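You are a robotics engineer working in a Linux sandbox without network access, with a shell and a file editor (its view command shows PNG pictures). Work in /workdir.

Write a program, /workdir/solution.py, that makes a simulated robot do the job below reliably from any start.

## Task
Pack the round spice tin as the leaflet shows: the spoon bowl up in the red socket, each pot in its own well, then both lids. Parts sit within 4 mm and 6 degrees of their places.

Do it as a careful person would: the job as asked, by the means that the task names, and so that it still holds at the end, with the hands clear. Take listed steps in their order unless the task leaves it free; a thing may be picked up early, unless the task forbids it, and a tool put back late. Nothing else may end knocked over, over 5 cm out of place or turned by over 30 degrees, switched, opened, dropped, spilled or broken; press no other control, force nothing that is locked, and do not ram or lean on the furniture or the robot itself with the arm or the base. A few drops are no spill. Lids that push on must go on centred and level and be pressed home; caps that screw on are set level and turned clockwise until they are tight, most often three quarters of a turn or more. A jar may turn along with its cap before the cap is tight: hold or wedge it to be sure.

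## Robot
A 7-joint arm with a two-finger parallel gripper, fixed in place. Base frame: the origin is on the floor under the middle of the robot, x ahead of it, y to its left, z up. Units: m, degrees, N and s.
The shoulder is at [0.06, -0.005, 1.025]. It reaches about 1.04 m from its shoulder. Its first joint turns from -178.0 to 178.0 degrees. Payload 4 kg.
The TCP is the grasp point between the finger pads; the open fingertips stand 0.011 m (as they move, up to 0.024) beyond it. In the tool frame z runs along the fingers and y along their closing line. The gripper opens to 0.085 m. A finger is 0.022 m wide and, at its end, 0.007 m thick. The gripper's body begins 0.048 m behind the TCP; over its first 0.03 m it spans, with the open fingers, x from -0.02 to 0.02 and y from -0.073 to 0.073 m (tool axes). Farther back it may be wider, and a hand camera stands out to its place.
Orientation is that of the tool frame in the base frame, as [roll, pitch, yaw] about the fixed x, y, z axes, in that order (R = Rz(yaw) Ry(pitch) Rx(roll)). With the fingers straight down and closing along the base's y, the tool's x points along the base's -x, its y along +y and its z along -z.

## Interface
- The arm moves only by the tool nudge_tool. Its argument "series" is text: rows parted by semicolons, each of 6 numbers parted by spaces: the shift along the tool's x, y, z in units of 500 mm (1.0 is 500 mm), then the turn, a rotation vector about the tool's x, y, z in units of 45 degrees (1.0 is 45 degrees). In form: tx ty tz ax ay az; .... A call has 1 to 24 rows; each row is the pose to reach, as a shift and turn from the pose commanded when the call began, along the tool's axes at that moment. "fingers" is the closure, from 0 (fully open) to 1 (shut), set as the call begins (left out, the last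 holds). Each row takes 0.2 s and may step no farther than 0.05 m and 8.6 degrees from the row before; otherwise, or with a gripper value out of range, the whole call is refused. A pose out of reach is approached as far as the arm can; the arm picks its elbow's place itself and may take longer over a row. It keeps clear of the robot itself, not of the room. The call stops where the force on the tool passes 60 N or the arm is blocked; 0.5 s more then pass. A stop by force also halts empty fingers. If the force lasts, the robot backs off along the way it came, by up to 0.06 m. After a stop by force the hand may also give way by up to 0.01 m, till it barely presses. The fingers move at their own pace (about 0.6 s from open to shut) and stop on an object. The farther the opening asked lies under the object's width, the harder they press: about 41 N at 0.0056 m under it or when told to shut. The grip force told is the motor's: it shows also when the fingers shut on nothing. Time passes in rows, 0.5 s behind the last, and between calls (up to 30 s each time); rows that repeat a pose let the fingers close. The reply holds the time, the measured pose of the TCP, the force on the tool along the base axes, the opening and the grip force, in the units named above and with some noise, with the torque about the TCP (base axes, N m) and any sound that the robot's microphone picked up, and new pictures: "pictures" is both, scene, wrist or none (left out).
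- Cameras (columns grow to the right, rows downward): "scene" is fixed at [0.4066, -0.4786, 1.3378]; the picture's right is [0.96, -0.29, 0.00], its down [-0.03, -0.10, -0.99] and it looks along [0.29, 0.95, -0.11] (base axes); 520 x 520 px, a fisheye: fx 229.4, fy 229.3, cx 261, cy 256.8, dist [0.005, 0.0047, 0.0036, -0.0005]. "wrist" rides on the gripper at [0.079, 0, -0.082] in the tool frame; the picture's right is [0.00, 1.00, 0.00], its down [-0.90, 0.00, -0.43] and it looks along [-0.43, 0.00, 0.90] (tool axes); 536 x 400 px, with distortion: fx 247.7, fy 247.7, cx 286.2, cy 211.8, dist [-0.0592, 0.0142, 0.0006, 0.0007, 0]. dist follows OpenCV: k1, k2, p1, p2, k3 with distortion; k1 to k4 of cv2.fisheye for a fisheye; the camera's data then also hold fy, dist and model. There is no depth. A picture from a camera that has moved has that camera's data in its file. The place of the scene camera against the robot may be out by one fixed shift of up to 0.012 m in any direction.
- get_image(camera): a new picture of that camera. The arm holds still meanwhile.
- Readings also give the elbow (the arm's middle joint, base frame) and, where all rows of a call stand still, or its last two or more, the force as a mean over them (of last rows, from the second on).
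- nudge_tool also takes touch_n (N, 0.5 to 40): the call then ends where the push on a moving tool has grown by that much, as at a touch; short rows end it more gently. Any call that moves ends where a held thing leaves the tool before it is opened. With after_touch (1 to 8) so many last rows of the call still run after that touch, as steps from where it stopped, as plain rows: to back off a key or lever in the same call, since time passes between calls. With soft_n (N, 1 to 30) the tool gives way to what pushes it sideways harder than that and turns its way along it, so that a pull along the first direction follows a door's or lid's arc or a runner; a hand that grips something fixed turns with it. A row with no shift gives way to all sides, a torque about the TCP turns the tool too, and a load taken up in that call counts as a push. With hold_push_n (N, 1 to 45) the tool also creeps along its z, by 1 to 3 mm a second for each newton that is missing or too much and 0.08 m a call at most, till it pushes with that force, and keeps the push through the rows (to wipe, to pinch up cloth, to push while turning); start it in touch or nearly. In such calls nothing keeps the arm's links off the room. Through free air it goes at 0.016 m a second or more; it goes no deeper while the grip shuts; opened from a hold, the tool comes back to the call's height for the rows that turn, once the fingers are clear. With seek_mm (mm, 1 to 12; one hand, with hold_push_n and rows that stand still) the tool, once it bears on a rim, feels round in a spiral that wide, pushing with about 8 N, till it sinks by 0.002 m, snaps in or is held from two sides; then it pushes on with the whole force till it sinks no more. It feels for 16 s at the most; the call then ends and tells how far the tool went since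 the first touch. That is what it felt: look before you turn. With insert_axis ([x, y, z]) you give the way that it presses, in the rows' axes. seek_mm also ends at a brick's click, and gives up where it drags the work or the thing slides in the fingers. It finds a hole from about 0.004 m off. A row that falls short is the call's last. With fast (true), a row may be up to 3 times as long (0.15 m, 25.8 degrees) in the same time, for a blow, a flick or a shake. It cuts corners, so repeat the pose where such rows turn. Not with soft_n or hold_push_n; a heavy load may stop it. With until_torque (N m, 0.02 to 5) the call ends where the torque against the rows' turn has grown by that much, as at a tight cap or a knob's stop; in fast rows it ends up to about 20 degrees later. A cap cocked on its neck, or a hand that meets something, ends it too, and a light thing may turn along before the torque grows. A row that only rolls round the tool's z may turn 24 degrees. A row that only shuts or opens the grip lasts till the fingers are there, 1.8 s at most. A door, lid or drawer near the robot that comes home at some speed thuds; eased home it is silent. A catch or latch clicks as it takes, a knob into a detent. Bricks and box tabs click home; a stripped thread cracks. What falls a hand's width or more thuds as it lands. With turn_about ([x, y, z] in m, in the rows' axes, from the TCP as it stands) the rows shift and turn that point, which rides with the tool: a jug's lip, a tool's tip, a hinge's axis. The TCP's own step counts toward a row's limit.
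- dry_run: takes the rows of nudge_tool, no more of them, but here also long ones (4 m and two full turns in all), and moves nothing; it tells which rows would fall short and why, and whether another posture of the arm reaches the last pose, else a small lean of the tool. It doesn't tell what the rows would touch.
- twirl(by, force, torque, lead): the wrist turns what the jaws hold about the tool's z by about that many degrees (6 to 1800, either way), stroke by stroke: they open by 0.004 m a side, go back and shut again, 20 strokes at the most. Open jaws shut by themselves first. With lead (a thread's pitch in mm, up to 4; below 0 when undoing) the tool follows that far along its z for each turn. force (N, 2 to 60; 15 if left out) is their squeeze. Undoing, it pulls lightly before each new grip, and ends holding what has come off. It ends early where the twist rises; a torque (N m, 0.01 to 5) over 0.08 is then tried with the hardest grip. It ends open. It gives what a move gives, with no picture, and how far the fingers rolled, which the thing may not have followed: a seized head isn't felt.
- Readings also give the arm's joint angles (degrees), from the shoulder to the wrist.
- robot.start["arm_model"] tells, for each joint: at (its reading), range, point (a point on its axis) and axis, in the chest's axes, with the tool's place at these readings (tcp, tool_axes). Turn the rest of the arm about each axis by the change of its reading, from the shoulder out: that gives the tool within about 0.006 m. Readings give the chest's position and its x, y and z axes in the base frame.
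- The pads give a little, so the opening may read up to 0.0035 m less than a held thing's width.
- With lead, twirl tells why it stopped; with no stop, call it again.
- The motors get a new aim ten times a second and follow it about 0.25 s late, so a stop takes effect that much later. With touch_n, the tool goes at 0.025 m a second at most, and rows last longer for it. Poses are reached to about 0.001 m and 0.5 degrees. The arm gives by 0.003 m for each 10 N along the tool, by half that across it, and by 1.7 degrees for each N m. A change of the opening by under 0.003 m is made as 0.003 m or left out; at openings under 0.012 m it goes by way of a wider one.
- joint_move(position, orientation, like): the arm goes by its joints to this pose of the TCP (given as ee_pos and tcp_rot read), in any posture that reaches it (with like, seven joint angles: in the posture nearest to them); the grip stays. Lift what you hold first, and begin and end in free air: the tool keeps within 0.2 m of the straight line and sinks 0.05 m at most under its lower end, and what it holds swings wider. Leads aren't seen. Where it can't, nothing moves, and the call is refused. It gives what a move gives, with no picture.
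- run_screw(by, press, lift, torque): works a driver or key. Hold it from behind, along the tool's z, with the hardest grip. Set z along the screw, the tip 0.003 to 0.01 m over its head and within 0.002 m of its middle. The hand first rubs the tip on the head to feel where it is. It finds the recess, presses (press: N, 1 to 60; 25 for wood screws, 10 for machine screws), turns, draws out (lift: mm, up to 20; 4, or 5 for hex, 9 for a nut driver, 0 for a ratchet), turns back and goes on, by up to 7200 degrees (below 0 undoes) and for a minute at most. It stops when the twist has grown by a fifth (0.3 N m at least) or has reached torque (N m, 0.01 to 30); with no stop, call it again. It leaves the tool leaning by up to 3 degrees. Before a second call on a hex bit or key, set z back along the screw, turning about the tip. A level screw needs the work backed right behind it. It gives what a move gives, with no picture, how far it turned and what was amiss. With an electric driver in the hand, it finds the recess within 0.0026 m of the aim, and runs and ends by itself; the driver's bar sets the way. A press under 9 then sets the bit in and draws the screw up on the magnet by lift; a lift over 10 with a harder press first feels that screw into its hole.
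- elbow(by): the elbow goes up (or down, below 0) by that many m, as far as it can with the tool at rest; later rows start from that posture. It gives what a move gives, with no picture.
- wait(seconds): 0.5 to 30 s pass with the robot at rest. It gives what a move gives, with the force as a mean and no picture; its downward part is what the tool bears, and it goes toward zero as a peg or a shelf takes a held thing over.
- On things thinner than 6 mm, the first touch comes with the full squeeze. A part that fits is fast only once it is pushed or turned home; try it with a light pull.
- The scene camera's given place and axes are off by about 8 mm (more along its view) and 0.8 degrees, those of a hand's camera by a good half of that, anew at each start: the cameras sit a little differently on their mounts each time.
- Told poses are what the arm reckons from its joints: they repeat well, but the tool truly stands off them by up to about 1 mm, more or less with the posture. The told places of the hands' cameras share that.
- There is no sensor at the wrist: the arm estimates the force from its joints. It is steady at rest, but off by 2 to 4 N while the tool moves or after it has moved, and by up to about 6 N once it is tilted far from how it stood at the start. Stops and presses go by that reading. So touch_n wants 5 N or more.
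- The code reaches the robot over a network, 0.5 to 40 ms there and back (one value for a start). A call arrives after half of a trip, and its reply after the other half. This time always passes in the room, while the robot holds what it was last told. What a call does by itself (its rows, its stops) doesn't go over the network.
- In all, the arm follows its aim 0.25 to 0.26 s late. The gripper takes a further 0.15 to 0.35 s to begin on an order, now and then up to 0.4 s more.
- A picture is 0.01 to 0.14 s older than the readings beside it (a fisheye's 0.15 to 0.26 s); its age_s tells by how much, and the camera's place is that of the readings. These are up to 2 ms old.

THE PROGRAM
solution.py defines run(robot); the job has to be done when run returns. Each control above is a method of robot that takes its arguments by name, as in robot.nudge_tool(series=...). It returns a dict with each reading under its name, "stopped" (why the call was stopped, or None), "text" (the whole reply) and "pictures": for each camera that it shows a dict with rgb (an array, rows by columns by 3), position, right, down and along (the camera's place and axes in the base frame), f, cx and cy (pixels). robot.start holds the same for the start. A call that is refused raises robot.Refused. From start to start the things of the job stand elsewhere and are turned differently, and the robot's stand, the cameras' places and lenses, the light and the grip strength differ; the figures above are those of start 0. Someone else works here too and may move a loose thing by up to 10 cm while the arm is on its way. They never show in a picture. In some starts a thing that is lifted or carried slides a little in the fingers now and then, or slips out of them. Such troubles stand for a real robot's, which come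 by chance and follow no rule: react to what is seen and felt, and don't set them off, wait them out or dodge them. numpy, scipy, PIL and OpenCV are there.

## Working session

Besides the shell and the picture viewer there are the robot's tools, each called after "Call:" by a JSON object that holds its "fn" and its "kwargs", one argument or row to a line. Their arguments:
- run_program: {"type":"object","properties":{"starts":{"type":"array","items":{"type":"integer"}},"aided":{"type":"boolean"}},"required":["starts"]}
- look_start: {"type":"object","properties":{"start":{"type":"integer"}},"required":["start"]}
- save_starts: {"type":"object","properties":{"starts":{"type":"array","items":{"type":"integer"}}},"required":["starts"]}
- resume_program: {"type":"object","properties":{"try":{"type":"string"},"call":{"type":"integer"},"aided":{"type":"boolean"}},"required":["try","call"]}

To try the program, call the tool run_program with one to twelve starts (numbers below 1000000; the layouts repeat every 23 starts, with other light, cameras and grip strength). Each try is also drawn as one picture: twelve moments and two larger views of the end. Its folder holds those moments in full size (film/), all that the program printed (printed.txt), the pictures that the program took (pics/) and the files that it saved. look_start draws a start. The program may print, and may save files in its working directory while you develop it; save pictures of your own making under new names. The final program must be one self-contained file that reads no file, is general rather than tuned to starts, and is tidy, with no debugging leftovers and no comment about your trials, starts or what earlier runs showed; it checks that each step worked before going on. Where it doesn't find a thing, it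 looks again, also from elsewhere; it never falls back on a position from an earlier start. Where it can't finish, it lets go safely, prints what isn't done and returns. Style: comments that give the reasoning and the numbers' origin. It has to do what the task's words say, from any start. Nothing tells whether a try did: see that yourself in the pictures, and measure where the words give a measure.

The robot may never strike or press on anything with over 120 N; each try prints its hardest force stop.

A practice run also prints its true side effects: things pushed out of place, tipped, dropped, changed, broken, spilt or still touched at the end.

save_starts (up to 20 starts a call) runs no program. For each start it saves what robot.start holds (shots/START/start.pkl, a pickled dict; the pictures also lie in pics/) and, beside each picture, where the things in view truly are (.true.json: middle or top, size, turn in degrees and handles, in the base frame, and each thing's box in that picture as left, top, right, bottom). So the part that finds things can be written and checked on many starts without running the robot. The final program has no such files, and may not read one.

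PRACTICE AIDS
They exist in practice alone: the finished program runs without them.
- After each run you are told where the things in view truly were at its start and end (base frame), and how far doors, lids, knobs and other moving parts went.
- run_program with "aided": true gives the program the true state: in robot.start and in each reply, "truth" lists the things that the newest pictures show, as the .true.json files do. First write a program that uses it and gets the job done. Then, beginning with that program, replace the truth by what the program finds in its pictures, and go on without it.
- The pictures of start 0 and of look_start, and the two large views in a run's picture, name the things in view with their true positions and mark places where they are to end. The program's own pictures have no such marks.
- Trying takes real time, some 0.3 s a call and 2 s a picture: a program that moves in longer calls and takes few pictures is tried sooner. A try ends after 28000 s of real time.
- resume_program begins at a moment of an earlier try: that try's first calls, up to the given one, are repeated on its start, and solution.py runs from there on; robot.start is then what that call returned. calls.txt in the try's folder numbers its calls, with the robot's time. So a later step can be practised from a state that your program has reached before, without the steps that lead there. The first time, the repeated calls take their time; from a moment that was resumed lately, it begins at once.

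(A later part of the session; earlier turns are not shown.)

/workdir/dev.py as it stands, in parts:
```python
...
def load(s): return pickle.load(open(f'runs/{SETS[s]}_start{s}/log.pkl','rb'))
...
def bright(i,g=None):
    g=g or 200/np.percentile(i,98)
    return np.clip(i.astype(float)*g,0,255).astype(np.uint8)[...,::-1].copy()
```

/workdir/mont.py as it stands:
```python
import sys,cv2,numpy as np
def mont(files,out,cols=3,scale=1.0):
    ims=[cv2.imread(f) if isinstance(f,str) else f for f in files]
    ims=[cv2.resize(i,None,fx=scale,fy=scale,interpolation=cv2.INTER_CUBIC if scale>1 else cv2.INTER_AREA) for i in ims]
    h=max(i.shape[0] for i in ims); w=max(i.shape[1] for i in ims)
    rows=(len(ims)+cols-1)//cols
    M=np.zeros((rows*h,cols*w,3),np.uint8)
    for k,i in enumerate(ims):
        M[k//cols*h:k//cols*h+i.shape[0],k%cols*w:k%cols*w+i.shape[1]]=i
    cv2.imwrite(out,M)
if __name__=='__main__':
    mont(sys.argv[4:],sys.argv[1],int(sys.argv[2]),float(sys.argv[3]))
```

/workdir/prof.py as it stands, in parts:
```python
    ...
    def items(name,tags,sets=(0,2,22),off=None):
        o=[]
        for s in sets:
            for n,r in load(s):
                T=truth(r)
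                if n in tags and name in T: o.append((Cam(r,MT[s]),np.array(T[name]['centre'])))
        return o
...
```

```bash
cd /workdir; python -c "
from dev import *
L=load(0)
print([n for n,r in L])
mont([bright(r['pictures']['wrist']['rgb']) for n,r in L[:9]],'v/a.png',3,1.0)
mont([bright(r['pictures']['wrist']['rgb']) for n,r in L[15:27]],'v/b.png',3,1.0)
"; cat start0/pics/000_wrist.json; cat shots/0/pics/*wrist*.true.json | head -60
```

```text
['survey', 'survey', 'survey', 'tin', 'tin', 'tin', 'tin', 'tin', 'tin', 'tin', 'tin', 'tin', 'tin', 'tin', 'tin', 'spoon', 'spoon', 'spoon', 'spoon', 'steel', 'steel', 'steel', 'clear', 'clear', 'red', 'orange', 'brown', 'white', 'black', 'green', 'leaflet']
{"position": [0.3349, 0.1999, 1.1653], "right": [-0.0004, 1.0, 0.0006], "down": [0.9034, 0.0001, 0.4288], "along": [0.4288, 0.0007, -0.9034], "f": 247.7, "cx": 286.2, "cy": 211.8, "fy": 247.7, "dist": [-0.0592, 0.0142, 0.0006, 0.0007, 0], "model": "radial", "age_s": 0.051}{"time_s": 0.0, "things": [{"name": "round spice tin", "centre": [0.568, 0.124, 0.832], "size": [0.192, 0.192, 0.086], "yaw": -90.0, "tilt": 0, "foot_top_z": [0.789, 0.875], "box": [174, 182, 301, 307]}, {"name": "white spice pot", "centre": [0.642, 0.279, 0.816], "size": [0.051, 0.051, 0.055], "yaw": -90.0, "tilt": 0, "foot_top_z": [0.789, 0.844], "box": [315, 255, 346, 288]}, {"name": "yellow spice pot", "centre": [0.518, -0.028, 0.816], "size": [0.051, 0.051, 0.055], "yaw": -90.0, "tilt": 0, "foot_top_z": [0.789, 0.844], "box": [132, 196, 171, 231]}, {"name": "red spice pot", "centre": [0.47, 0.366, 0.816], "size": [0.051, 0.051, 0.055], "yaw": 100.0, "tilt": 0, "foot_top_z": [0.789, 0.844], "box": [373, 165, 413, 203]}, {"name": "green spice pot", "centre": [0.494, 0.279, 0.816], "size": [0.051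, 0.051, 0.055], "yaw": -90.0, "tilt": 0, "foot_top_z": [0.789, 0.844], "box": [319, 180, 355, 216]}, {"name": "brown spice pot", "centre": [0.638, 0.356, 0.816], "size": [0.051, 0.051, 0.055], "yaw": -90.0, "tilt": 0, "foot_top_z": [0.789, 0.844], "box": [355, 252, 375, 285]}, {"name": "black spice pot", "centre": [0.568, 0.274, 0.816], "size": [0.051, 0.051, 0.055], "yaw": -90.0, "tilt": 0, "foot_top_z": [0.789, 0.844], "box": [315, 220, 347, 255]}, {"name": "orange spice pot", "centre": [0.568, 0.351, 0.816], "size": [0.051, 0.051, 0.055], "yaw": -90.0, "tilt": 0, "foot_top_z": [0.789, 0.844], "box": [357, 219, 392, 254]}, {"name": "brass spice spoon", "centre": [0.618, -0.029, 0.822], "size": [0.016, 0.005, 0.058], "yaw": -90.0, "tilt": 2, "foot_top_z": [0.793, 0.851], "box": [151, 260, 167, 276]}, {"name": "clear inner lid", "centre": [0.568, 0.504, 0.798], "size": [0.184, 0.184, 0.019], "yaw": -90.0, "tilt": 0, "foot_top_z": [0.789, 0.808], "box": [402, 183, 503, 271]}, {"name": "steel tin lid", "centre": [0.564, -0.218, 0.807], "size": [0.194, 0.194, 0.036], "yaw": -119.0, "tilt": 0, "foot_top_z": [0.789, 0.825], "box": [7, 183, 115, 276]}, {"name": "long blue board", "centre": [0.568, 0.144, 0.784], "size": [0.92, 0.22, 0.009], "yaw": -90.0, "tilt": 0, "foot_top_z": [0.78, 0.789], "box": [-4, 172, 522, 278]}, {"name": "spoon rest", "centre": [0.618, -0.028, 0.8], "size": [0.04, 0.04, 0.022], "yaw": -90.0, "tilt": 0, "foot_top_z": [0.789, 0.811], "box": [152, 246, 174, 269]}, {"name": "spice leaflet", "centre": [0.78, 0.34, 0.913], "size": [0.42, 0.193, 0.265], "yaw": -90.0, "tilt": 0, "foot_top_z": [0.78, 1.045], "box": [249, 275, 499, 431]}]}
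```

View /workdir/v/a.png

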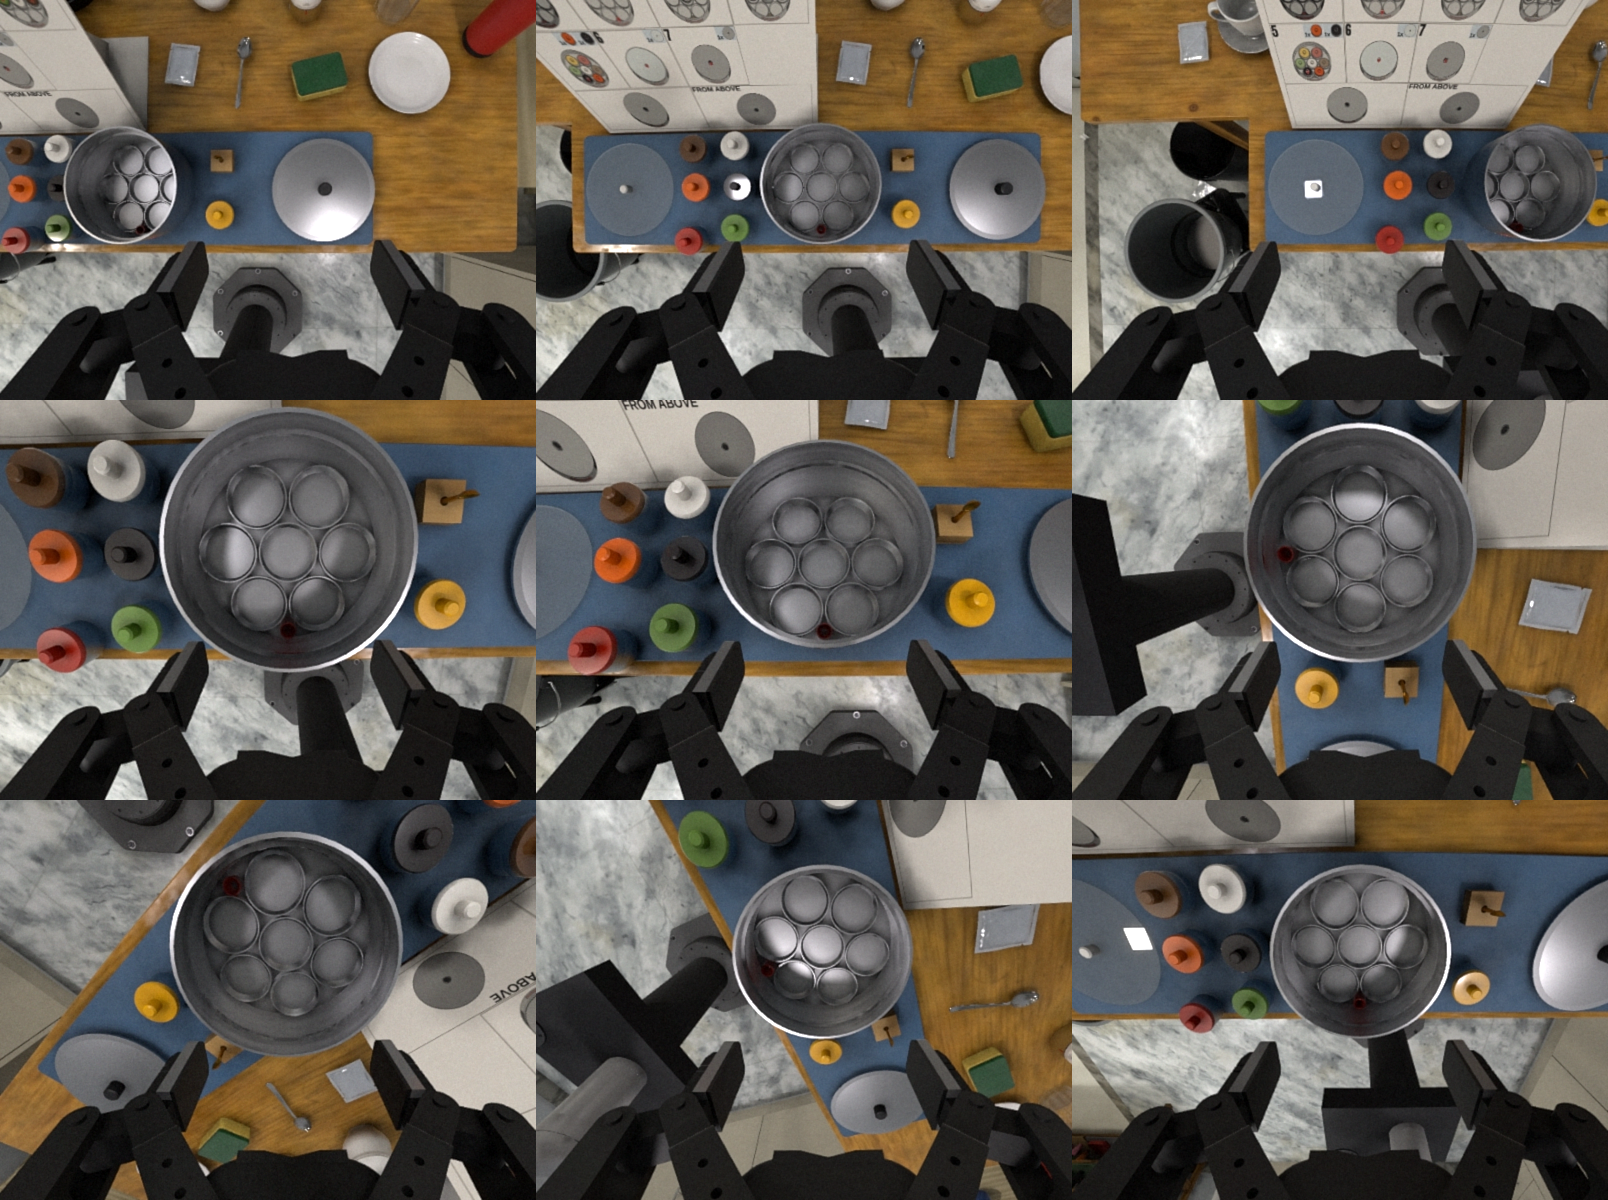

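View /workdir/v/b.png

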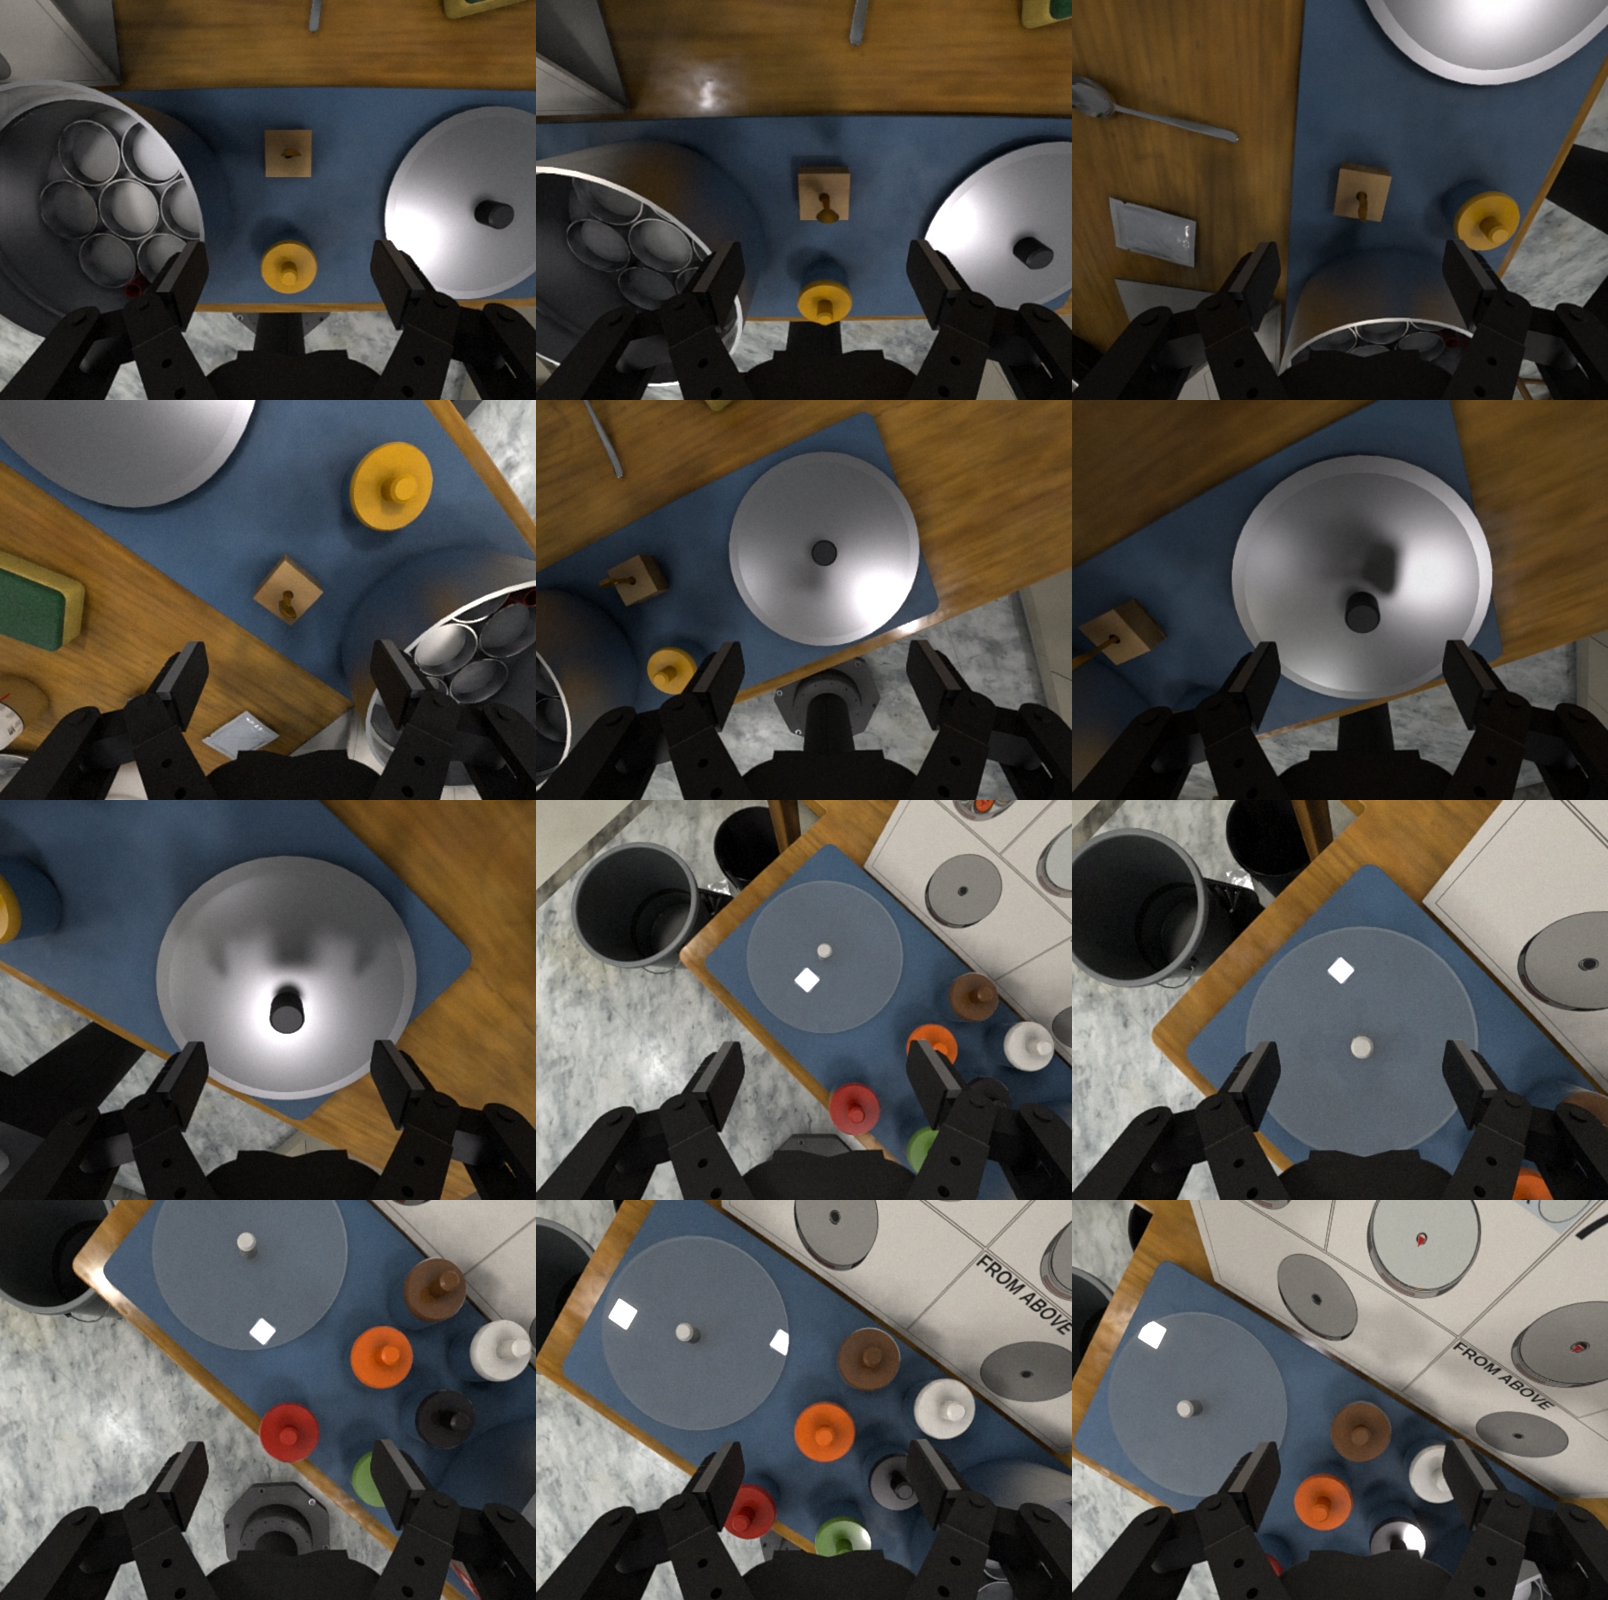

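```bash
cd /workdir; python -c "
from dev import *
import pickle
ims=[]
for s in (1,2,3,4,5,6,8,9,11,16):
    L=pickle.load(open(f'runs/009_start{s}/log.pkl','rb'))
    ims.append(L[1][1]['pictures']['wrist']['rgb'][...,::-1].copy())
ims.append(load(22)[1][1]['pictures']['wrist']['rgb'][...,::-1].copy())
ims.append(load(0)[1][1]['pictures']['wrist']['rgb'][...,::-1].copy())
print([n for n,r in L])
mont(ims,'v/a.png',3,1.0)
"
```

```text
['survey', 'survey', 'survey', 'tin', 'tin', 'tin', 'tin', 'tin', 'spoon', 'spoon', 'spoon down', 'spoon shut', 'spoon up', 'spoon over', 'spoon over', 'spoon near', 'spoon in', 'spoon open', 'spoon left', 'red spice pot hover', 'red spice pot hover', 'red spice pot down', 'red spice pot shut', 'red spice pot up', 'red spice pot over', 'red spice pot over', 'red spice pot near', 'red spice pot in', 'red spice pot open', 'red spice pot left', 'yellow spice pot hover', 'yellow spice pot down', 'yellow spice pot shut', 'yellow spice pot up', 'yellow spice pot over', 'yellow spice pot over', 'yellow spice pot near', 'yellow spice pot in', 'yellow spice pot open', 'yellow spice pot left', 'white spice pot hover', 'white spice pot down', 'white spice pot shut', 'white spice pot up', 'white spice pot over', 'white spice pot over', 'white spice pot near', 'white spice pot in', 'white spice pot open', 'white spice pot left', 'brown spice pot hover', 'brown spice pot down', 'brown spice pot shut', 'brown spice pot up', 'brown spice pot over', 'brown spice pot over', 'brown spice pot near', 'brown spice pot in', 'brown spice pot open', 'brown spice pot left', 'green spice pot hover', 'green spice pot down', 'green spice pot shut', 'green spice pot up', 'green spice pot over', 'green spice pot over', 'green spice pot near', 'green spice pot in', 'green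 spice pot open', 'green spice pot left', 'orange spice pot hover', 'orange spice pot down', 'orange spice pot shut', 'orange spice pot up', 'orange spice pot over', 'orange spice pot over', 'orange spice pot near', 'orange spice pot in', 'orange spice pot open', 'orange spice pot left', 'black spice pot hover', 'black spice pot down', 'black spice pot shut', 'black spice pot up', 'black spice pot over', 'black spice pot over', 'black spice pot near', 'black spice pot in', 'black spice pot open', 'black spice pot left', 'clear inner lid hover', 'clear inner lid down', 'clear inner lid shut', 'clear inner lid up', 'clear inner lid over', 'clear inner lid over', 'clear inner lid near', 'clear inner lid in', 'clear inner lid press', 'clear inner lid open', 'clear inner lid left', 'steel tin lid hover', 'steel tin lid down', 'steel tin lid shut', 'steel tin lid up', 'steel tin lid over', 'steel tin lid over', 'steel tin lid near', 'steel tin lid in', 'steel tin lid press', 'steel tin lid open', 'steel tin lid left', 'end']
```

View /workdir/v/a.png

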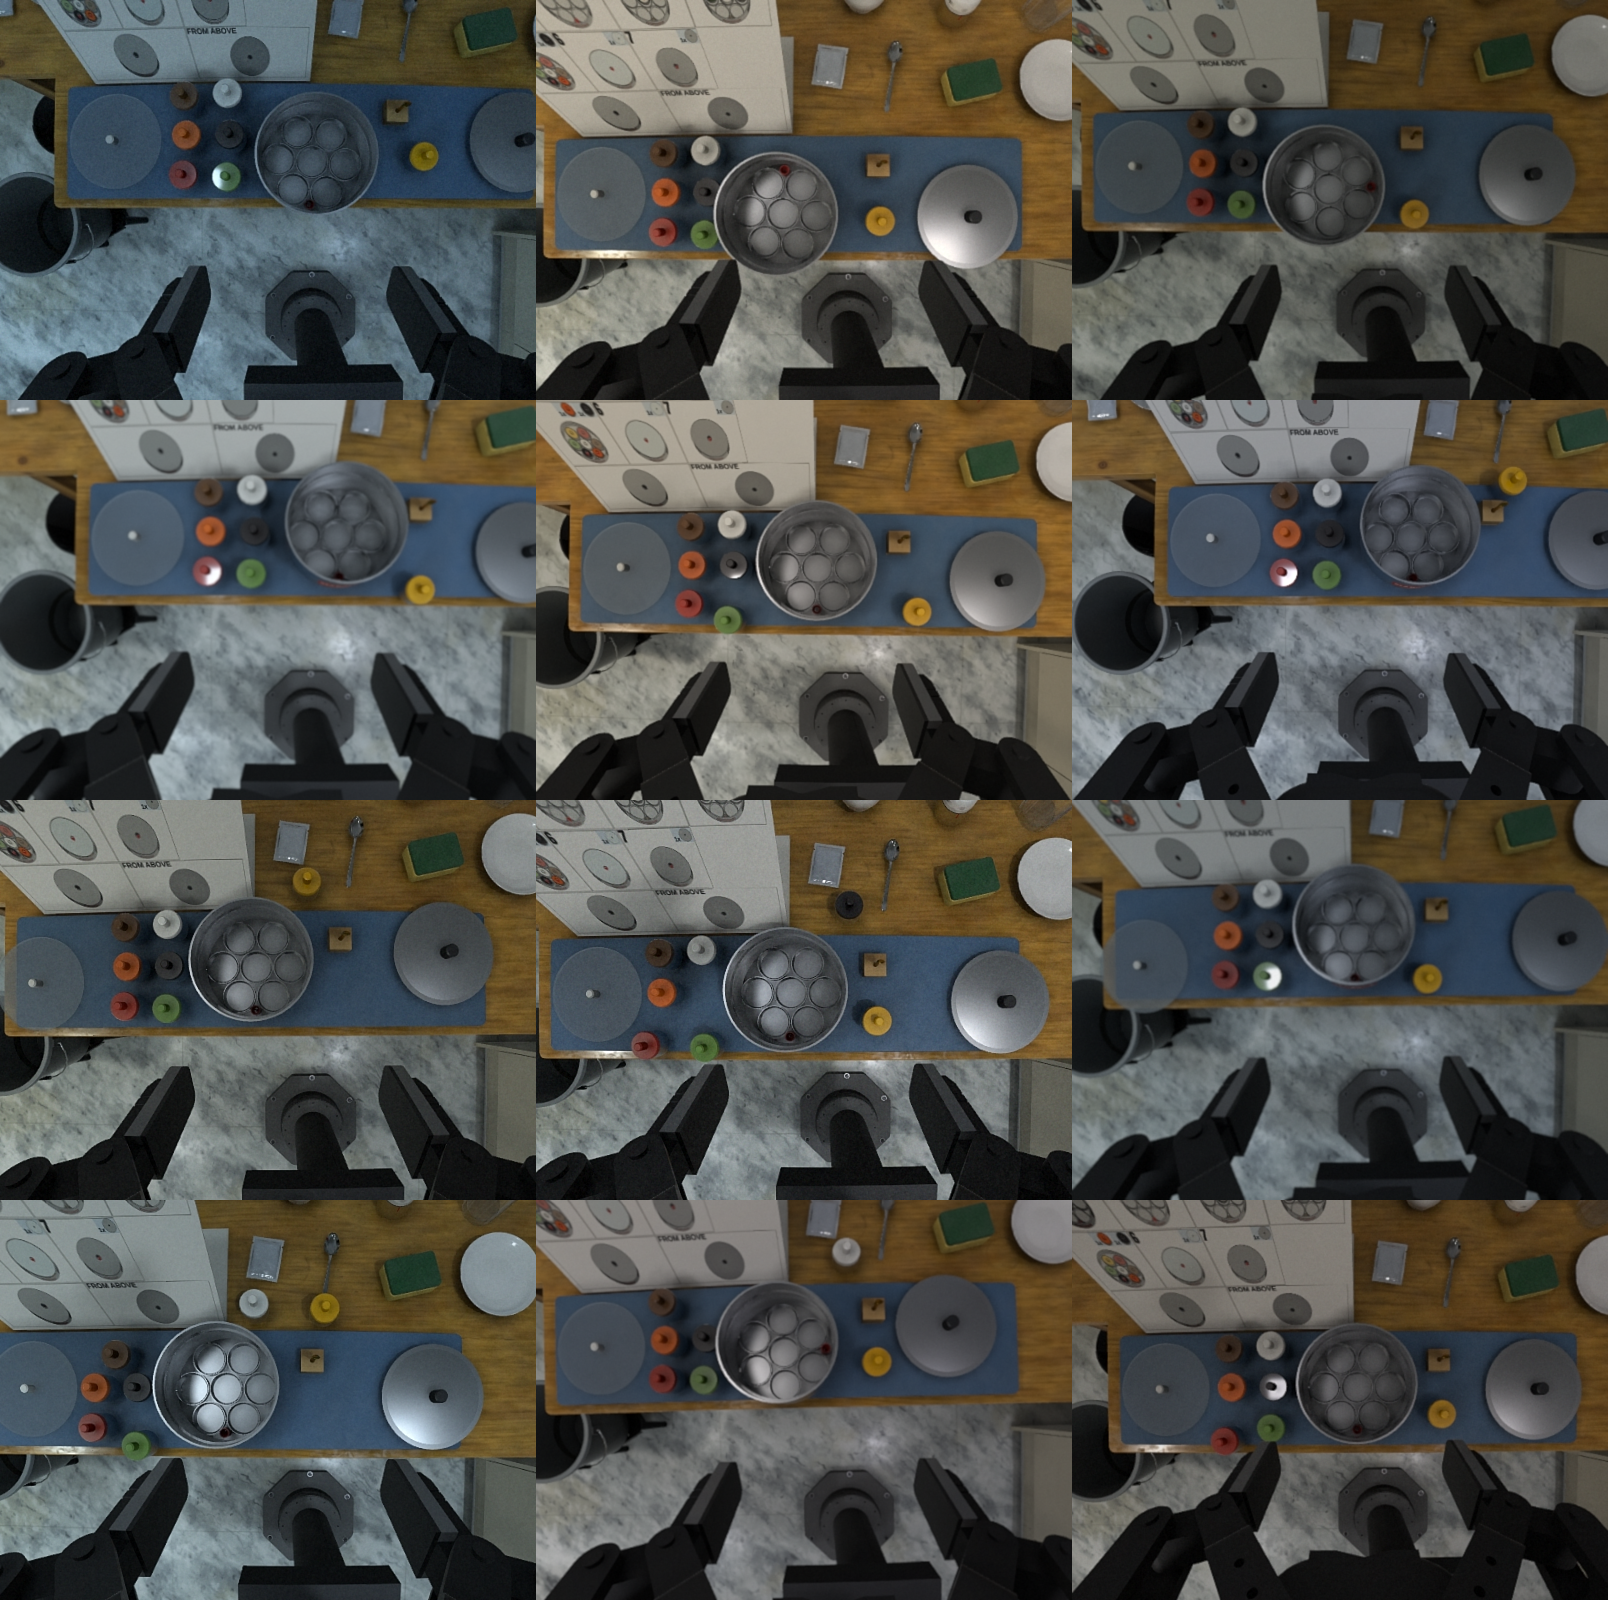

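```bash
cd /workdir; cat > logs.py <<'E'
import pickle,numpy as np
from scipy.spatial.transform import Rotation as Rot
FULL={0:'008',**{s:'009' for s in (1,2,3,4,5,6,8,9,11,16)}}
def full(s): return pickle.load(open(f'runs/{FULL[s]}_start{s}/log.pkl','rb'))
def tr(r): return {t['name']:t for t in r.get('truth',[])}
def tool(r): return np.array(r['ee_pos']),Rot.from_euler('xyz',r['tcp_rot'],degrees=True).as_matrix()
E
python - <<'E'
from logs import *
for s in FULL:
    L=full(s); print('== start',s, 'grip',max(r['finger_force'] for n,r in L))
    p,R=tool(L[0][1]); pic=L[0][1]['pictures']['wrist']
    print('  cam',(R.T@(pic['position']-p)).round(4),(R.T@pic['along']).round(3),pic['f'],pic['cx'],pic['cy'],pic['rgb'].shape)
    last={}; off=None
    for i,(n,r) in enumerate(L):
        T=tr(r); p,R=tool(r)
        held=None
        for suf in ('shut','up','over','near','in','press','open'):
            if n.endswith(' '+suf): held=n[:-len(suf)-1]; ph=suf
        if held=='spoon': held='brass spice spoon'
        for k,t in T.items():
            c=np.array(t['centre'])
            if k!=held and k in last and np.linalg.norm(c-last[k][0])>0.004 and abs(c[2]-last[k][0][2])<0.02 and not (n.endswith('left')): print('  moved',k,n,i,last[k][0],c,last[k][1],t['yaw'],t['tilt'])
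            last[k]=(c,t['yaw'])
        if held in T:
            o=R.T@(np.array(T[held]['centre'])-p)
            if ph in('up','over','near') and np.linalg.norm(o-off)>0.0015: print('  slide',n,((o-off)*1000).round(1),T[held]['tilt'],r['finger_gap'],r['ee_pos'][2])
            off=o
E
```

```text
== start 0 grip 41.6
  cam [ 0.079  -0.0002 -0.0818] [-0.432 -0.001  0.902] 247.7 286.2 211.8 (400, 536, 3)Traceback (most recent call last):
  File "<stdin>", line 16, in <module>
KeyError: 'yaw'
```

```bash
cd /workdir; python - <<'E'
from logs import *
from dev import *
L=full(9)
want=['spoon down','spoon over','spoon near','red spice pot hover','red spice pot over','red spice pot near','black spice pot over','black spice pot near','black spice pot left','clear inner lid over','clear inner lid near','steel tin lid near']
D=dict(L)
mont([bright(D[w]['pictures']['wrist']['rgb']) for w in want],'v/a.png',3,1.0)
E
```

```text
(no output)
```

View /workdir/v/a.png

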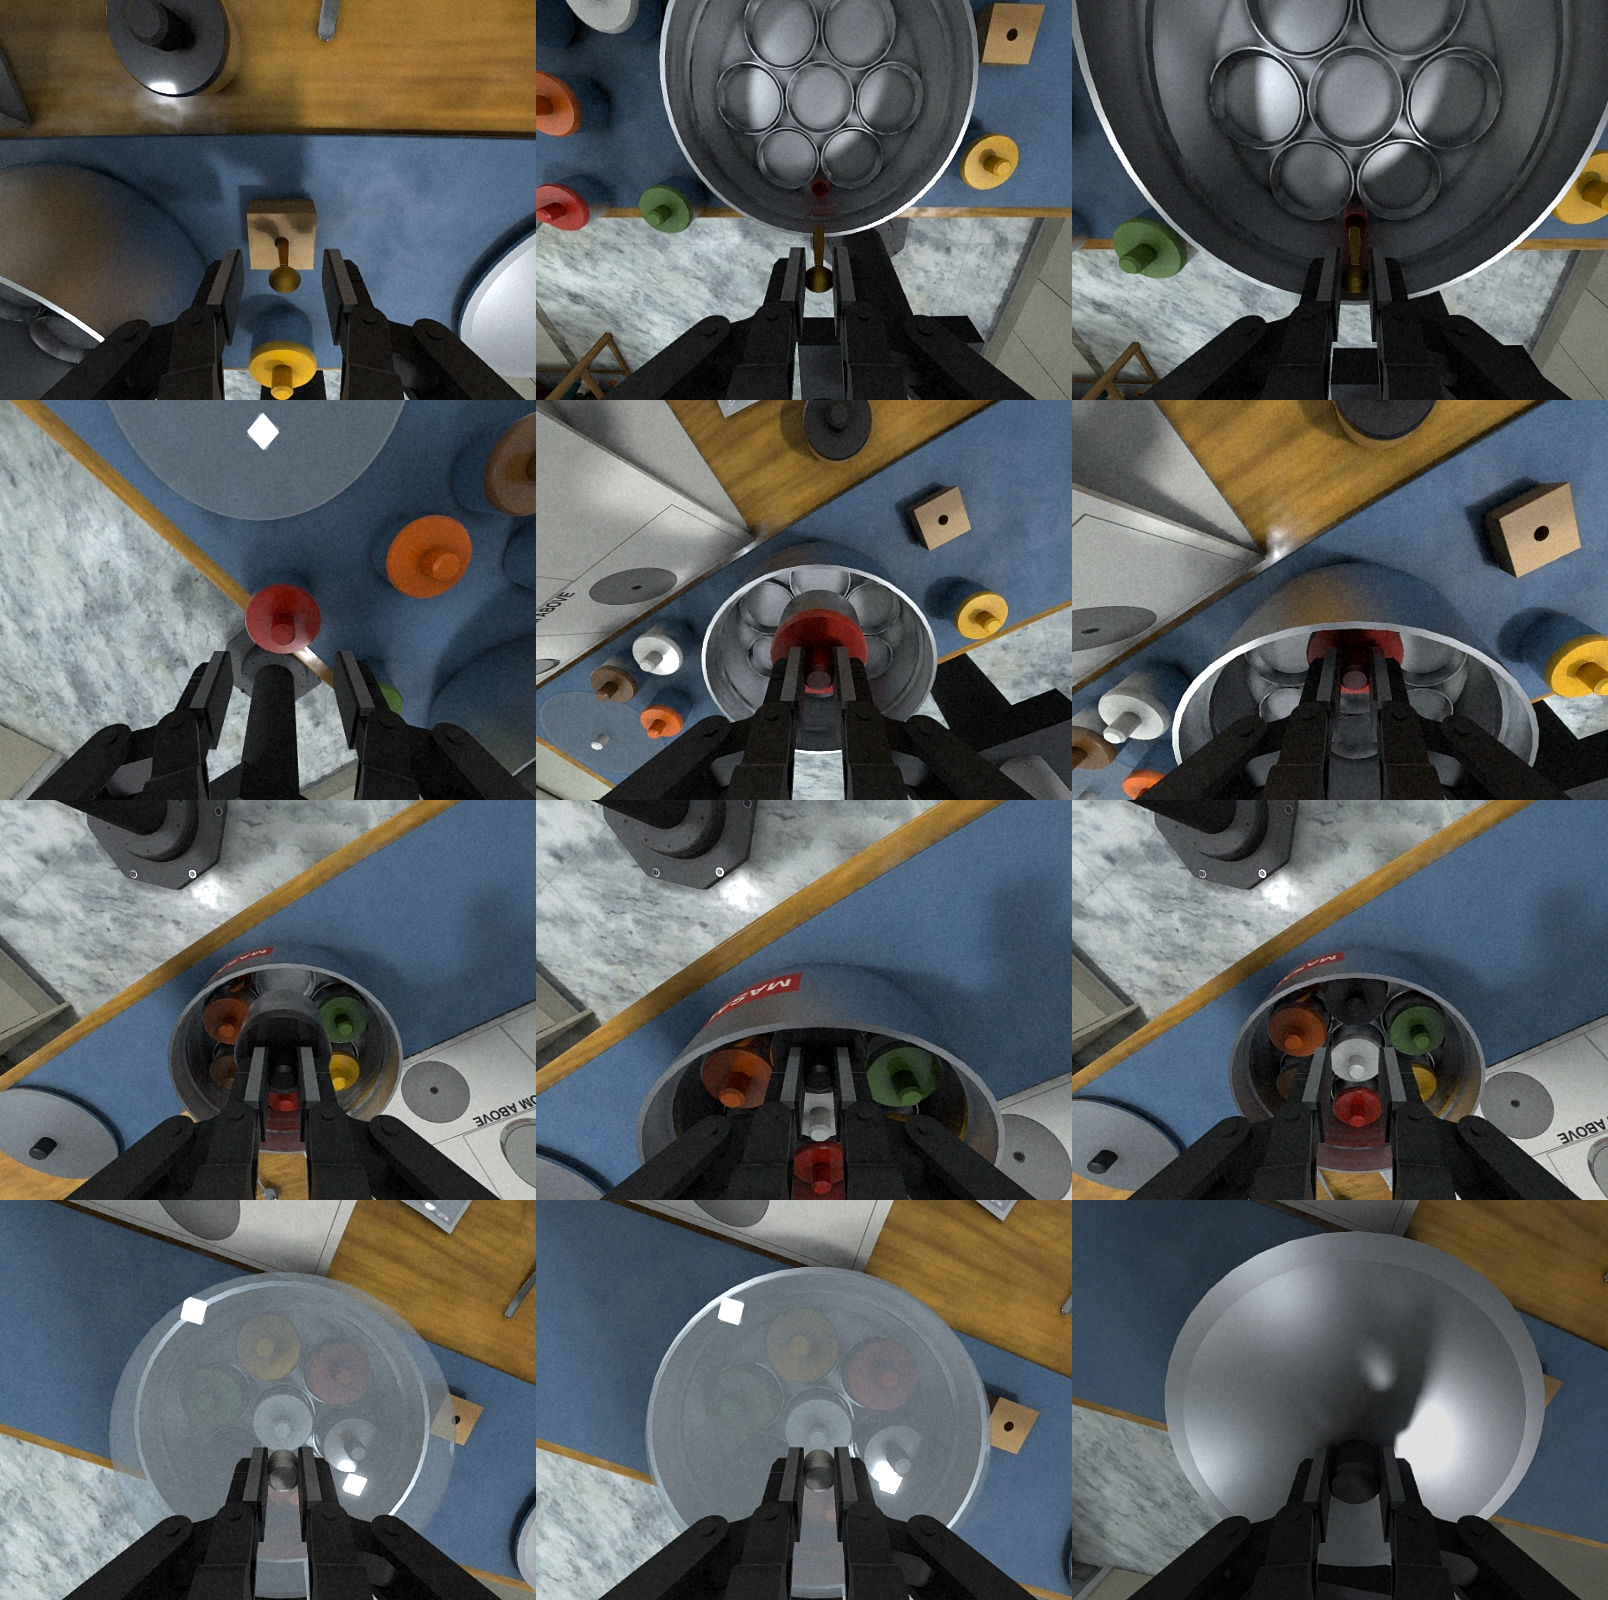

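```bash
cd /workdir; python - <<'E'
from logs import *
for s in FULL:
    L=full(s); print('== start',s, 'grip',max(r['finger_force'] for n,r in L))
    p,R=tool(L[0][1]); pic=L[0][1]['pictures']['wrist']
    print('  cam',(R.T@(pic['position']-p)).round(4),(R.T@pic['along']).round(3),pic['f'],pic['cx'],pic['cy'],pic['rgb'].shape)
    last={}; off=None
    for i,(n,r) in enumerate(L):
        T=tr(r); p,R=tool(r)
        held=None
        for suf in ('shut','up','over','near','in','press','open'):
            if n.endswith(' '+suf): held=n[:-len(suf)-1]; ph=suf
        if held=='spoon': held='brass spice spoon'
        for k,t in T.items():
            if 'yaw' not in t: continue
            c=np.array(t['centre'])
            if k!=held and k in last and np.linalg.norm(c-last[k][0])>0.004 and abs(c[2]-last[k][0][2])<0.02 and not (n.endswith('left')): print('  moved',k,n,i,last[k][0],c,last[k][1],t['yaw'],t['tilt'])
            last[k]=(c,t['yaw'])
        if held in T:
            o=R.T@(np.array(T[held]['centre'])-p)
            if ph in('up','over','near') and np.linalg.norm(o-off)>0.0015: print('  slide',n,((o-off)*1000).round(1),T[held]['tilt'],r['finger_gap'],r['ee_pos'][2])
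            off=o
print([t for t in L[1][1]['truth'] if 'yaw' not in t],[t for n,r in full(0) for t in r['truth'] if 'yaw' not in t][:2])
E
```

```text
== start 0 grip 41.6
  cam [ 0.079  -0.0002 -0.0818] [-0.432 -0.001  0.902] 247.7 286.2 211.8 (400, 536, 3)
  slide clear inner lid up [ 1.2 -0.6 -1.2] 0 0.0159 0.9341
== start 1 grip 37.6
  cam [ 0.0767 -0.0003 -0.0826] [-0.431  0.001  0.902] 247.7 286.2 211.8 (400, 536, 3)
== start 2 grip 30.4
  cam [ 0.0765  0.     -0.0825] [-0.431 -0.001  0.902] 247.7 286.2 211.8 (400, 536, 3)
  slide spoon near [-0.8 -1.6 -0.6] 5 0.0155 0.8921
  moved brass spice spoon orange spice pot near 75 [0.587 0.204 0.808] [0.585 0.199 0.804] 56.0 35.0 111
  moved foil sachet clear inner lid hover 89 [0.809 0.11  0.784] [0.858 0.804 0.784] -99.0 -85.0 90
  moved foil sachet clear inner lid over 93 [0.858 0.804 0.784] [0.809 0.11  0.784] -85.0 -99.0 90
== start 3 grip 33.5
  cam [ 0.0771 -0.0002 -0.0826] [-0.429 -0.     0.903] 247.7 286.2 211.8 (400, 536, 3)
  slide spoon over [-0.  -1.6 -0.5] 3 0.016 0.9602
  moved foil sachet clear inner lid hover 89 [0.859 0.11  0.784] [0.908 0.804 0.784] -99.0 -85.0 90
  moved foil sachet clear inner lid over 93 [0.908 0.804 0.784] [0.859 0.11  0.784] -85.0 -99.0 90
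== start 4 grip 26.4
  cam [ 0.0766 -0.0002 -0.0826] [-0.432 -0.001  0.902] 247.7 286.2 211.8 (400, 536, 3)
  slide spoon near [ 0.2 -1.5 -0.5] 4 0.0156 0.892
  slide yellow spice pot over [ 0.5 -0.   2. ] 1 0.0148 0.9572
  slide brown spice pot up [-7.4 -0.2 89. ] 0 0.0 0.9439
  slide brown spice pot over [-300.3  -72.9  -27.1] 0 0.0 0.9591
  slide brown spice pot near [ 10.8  -0.4 -79.6] 0 0.0 0.8787
== start 5 grip 35.6
  cam [ 0.0766  0.0004 -0.0826] [-0.431  0.001  0.902] 247.7 286.2 211.8 (400, 536, 3)
== start 6 grip 26.4
  cam [ 0.0766  0.0003 -0.0827] [-0.43   0.001  0.903] 247.7 286.2 211.8 (400, 536, 3)
  slide yellow spice pot up [ 43.  -31.9  95.9] 88 0.0 0.9341
  slide yellow spice pot over [ -0.6 119.9  26.3] 89 0.0 0.9592
  slide yellow spice pot near [ 10.7  -0.1 -79.5] 89 0.0 0.8786
  slide white spice pot up [-5.2  1.7 73.4] 0 0.0 0.9275
  slide white spice pot over [  79.1 -151.6   36.3] 0 0.0 0.9586
  slide white spice pot near [  5.1   0.  -80.1] 0 0.0 0.8783
  moved green spice pot green spice pot hover 59 [0.594 0.179 0.816] [0.592 0.242 0.816] -90.0 -87.0 0
  moved foil sachet clear inner lid hover 90 [ 0.909 -0.041  0.784] [0.957 0.654 0.784] -99.0 -85.0 90
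  slide clear inner lid up [-17.   -1.3 115.5] 0 0.0 0.9346
  slide clear inner lid over [  18.4 -377.9    2.9] 0 0.0 0.9335
  slide clear inner lid near [  3.    0.3 -21.9] 0 0.0 0.9121
  moved foil sachet end 112 [0.957 0.654 0.784] [ 0.909 -0.041  0.784] -85.0 -99.0 90
== start 8 grip 38.5
  cam [ 0.0767 -0.0001 -0.0828] [-0.43  -0.001  0.903] 247.7 286.2 211.8 (400, 536, 3)
  moved foil sachet clear inner lid hover 89 [0.859 0.11  0.784] [0.908 0.804 0.784] -99.0 -85.0 90
  moved foil sachet clear inner lid over 93 [0.908 0.804 0.784] [0.859 0.11  0.784] -85.0 -99.0 90
== start 9 grip 43.5
  cam [ 0.0767 -0.0001 -0.0826] [-0.431 -0.003  0.903] 247.7 286.2 211.8 (400, 536, 3)
== start 11 grip 40.6
  cam [ 0.0765 -0.0002 -0.0824] [-0.432  0.001  0.902] 247.7 286.2 211.8 (400, 536, 3)
  moved green spice pot green spice pot hover 59 [0.594 0.279 0.816] [0.59  0.365 0.816] -90.0 -93.0 0
  moved foil sachet clear inner lid hover 90 [0.909 0.059 0.784] [0.957 0.754 0.784] -99.0 -85.0 90
  moved tear strip clear inner lid hover 90 [0.949 0.053 0.784] [0.998 0.757 0.784] -99.0 -85.0 90
  moved foil sachet clear inner lid over 94 [0.957 0.754 0.784] [0.909 0.059 0.784] -85.0 -99.0 90
== start 16 grip 28.5
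  cam [ 0.077   0.0001 -0.0829] [-0.43  -0.003  0.903] 247.7 286.2 211.8 (400, 536, 3)
  moved red spice pot red spice pot hover 19 [0.498 0.456 0.816] [0.512 0.429 0.816] -90.0 -91.0 0
  moved foil sachet clear inner lid hover 90 [0.809 0.16  0.784] [0.858 0.854 0.784] -99.0 -85.0 90
  moved tear strip clear inner lid hover 90 [0.849 0.153 0.784] [0.898 0.858 0.784] -99.0 -85.0 90
  moved foil sachet clear inner lid over 94 [0.858 0.854 0.784] [0.809 0.16  0.784] -85.0 -99.0 90
[] [{'name': 'sponge', 'centre': [0.78, -0.21, 0.796], 'corners': [[0.82, -0.246, 0.783], [0.798, -0.159, 0.783], [0.74, -0.174, 0.797], [0.762, -0.261, 0.809]], 'top_z': 0.812}, {'name': 'sponge', 'centre': [0.78, -0.21, 0.796], 'corners': [[0.82, -0.246, 0.783], [0.798, -0.159, 0.783], [0.74, -0.174, 0.797], [0.762, -0.261, 0.809]], 'top_z': 0.812}]
```

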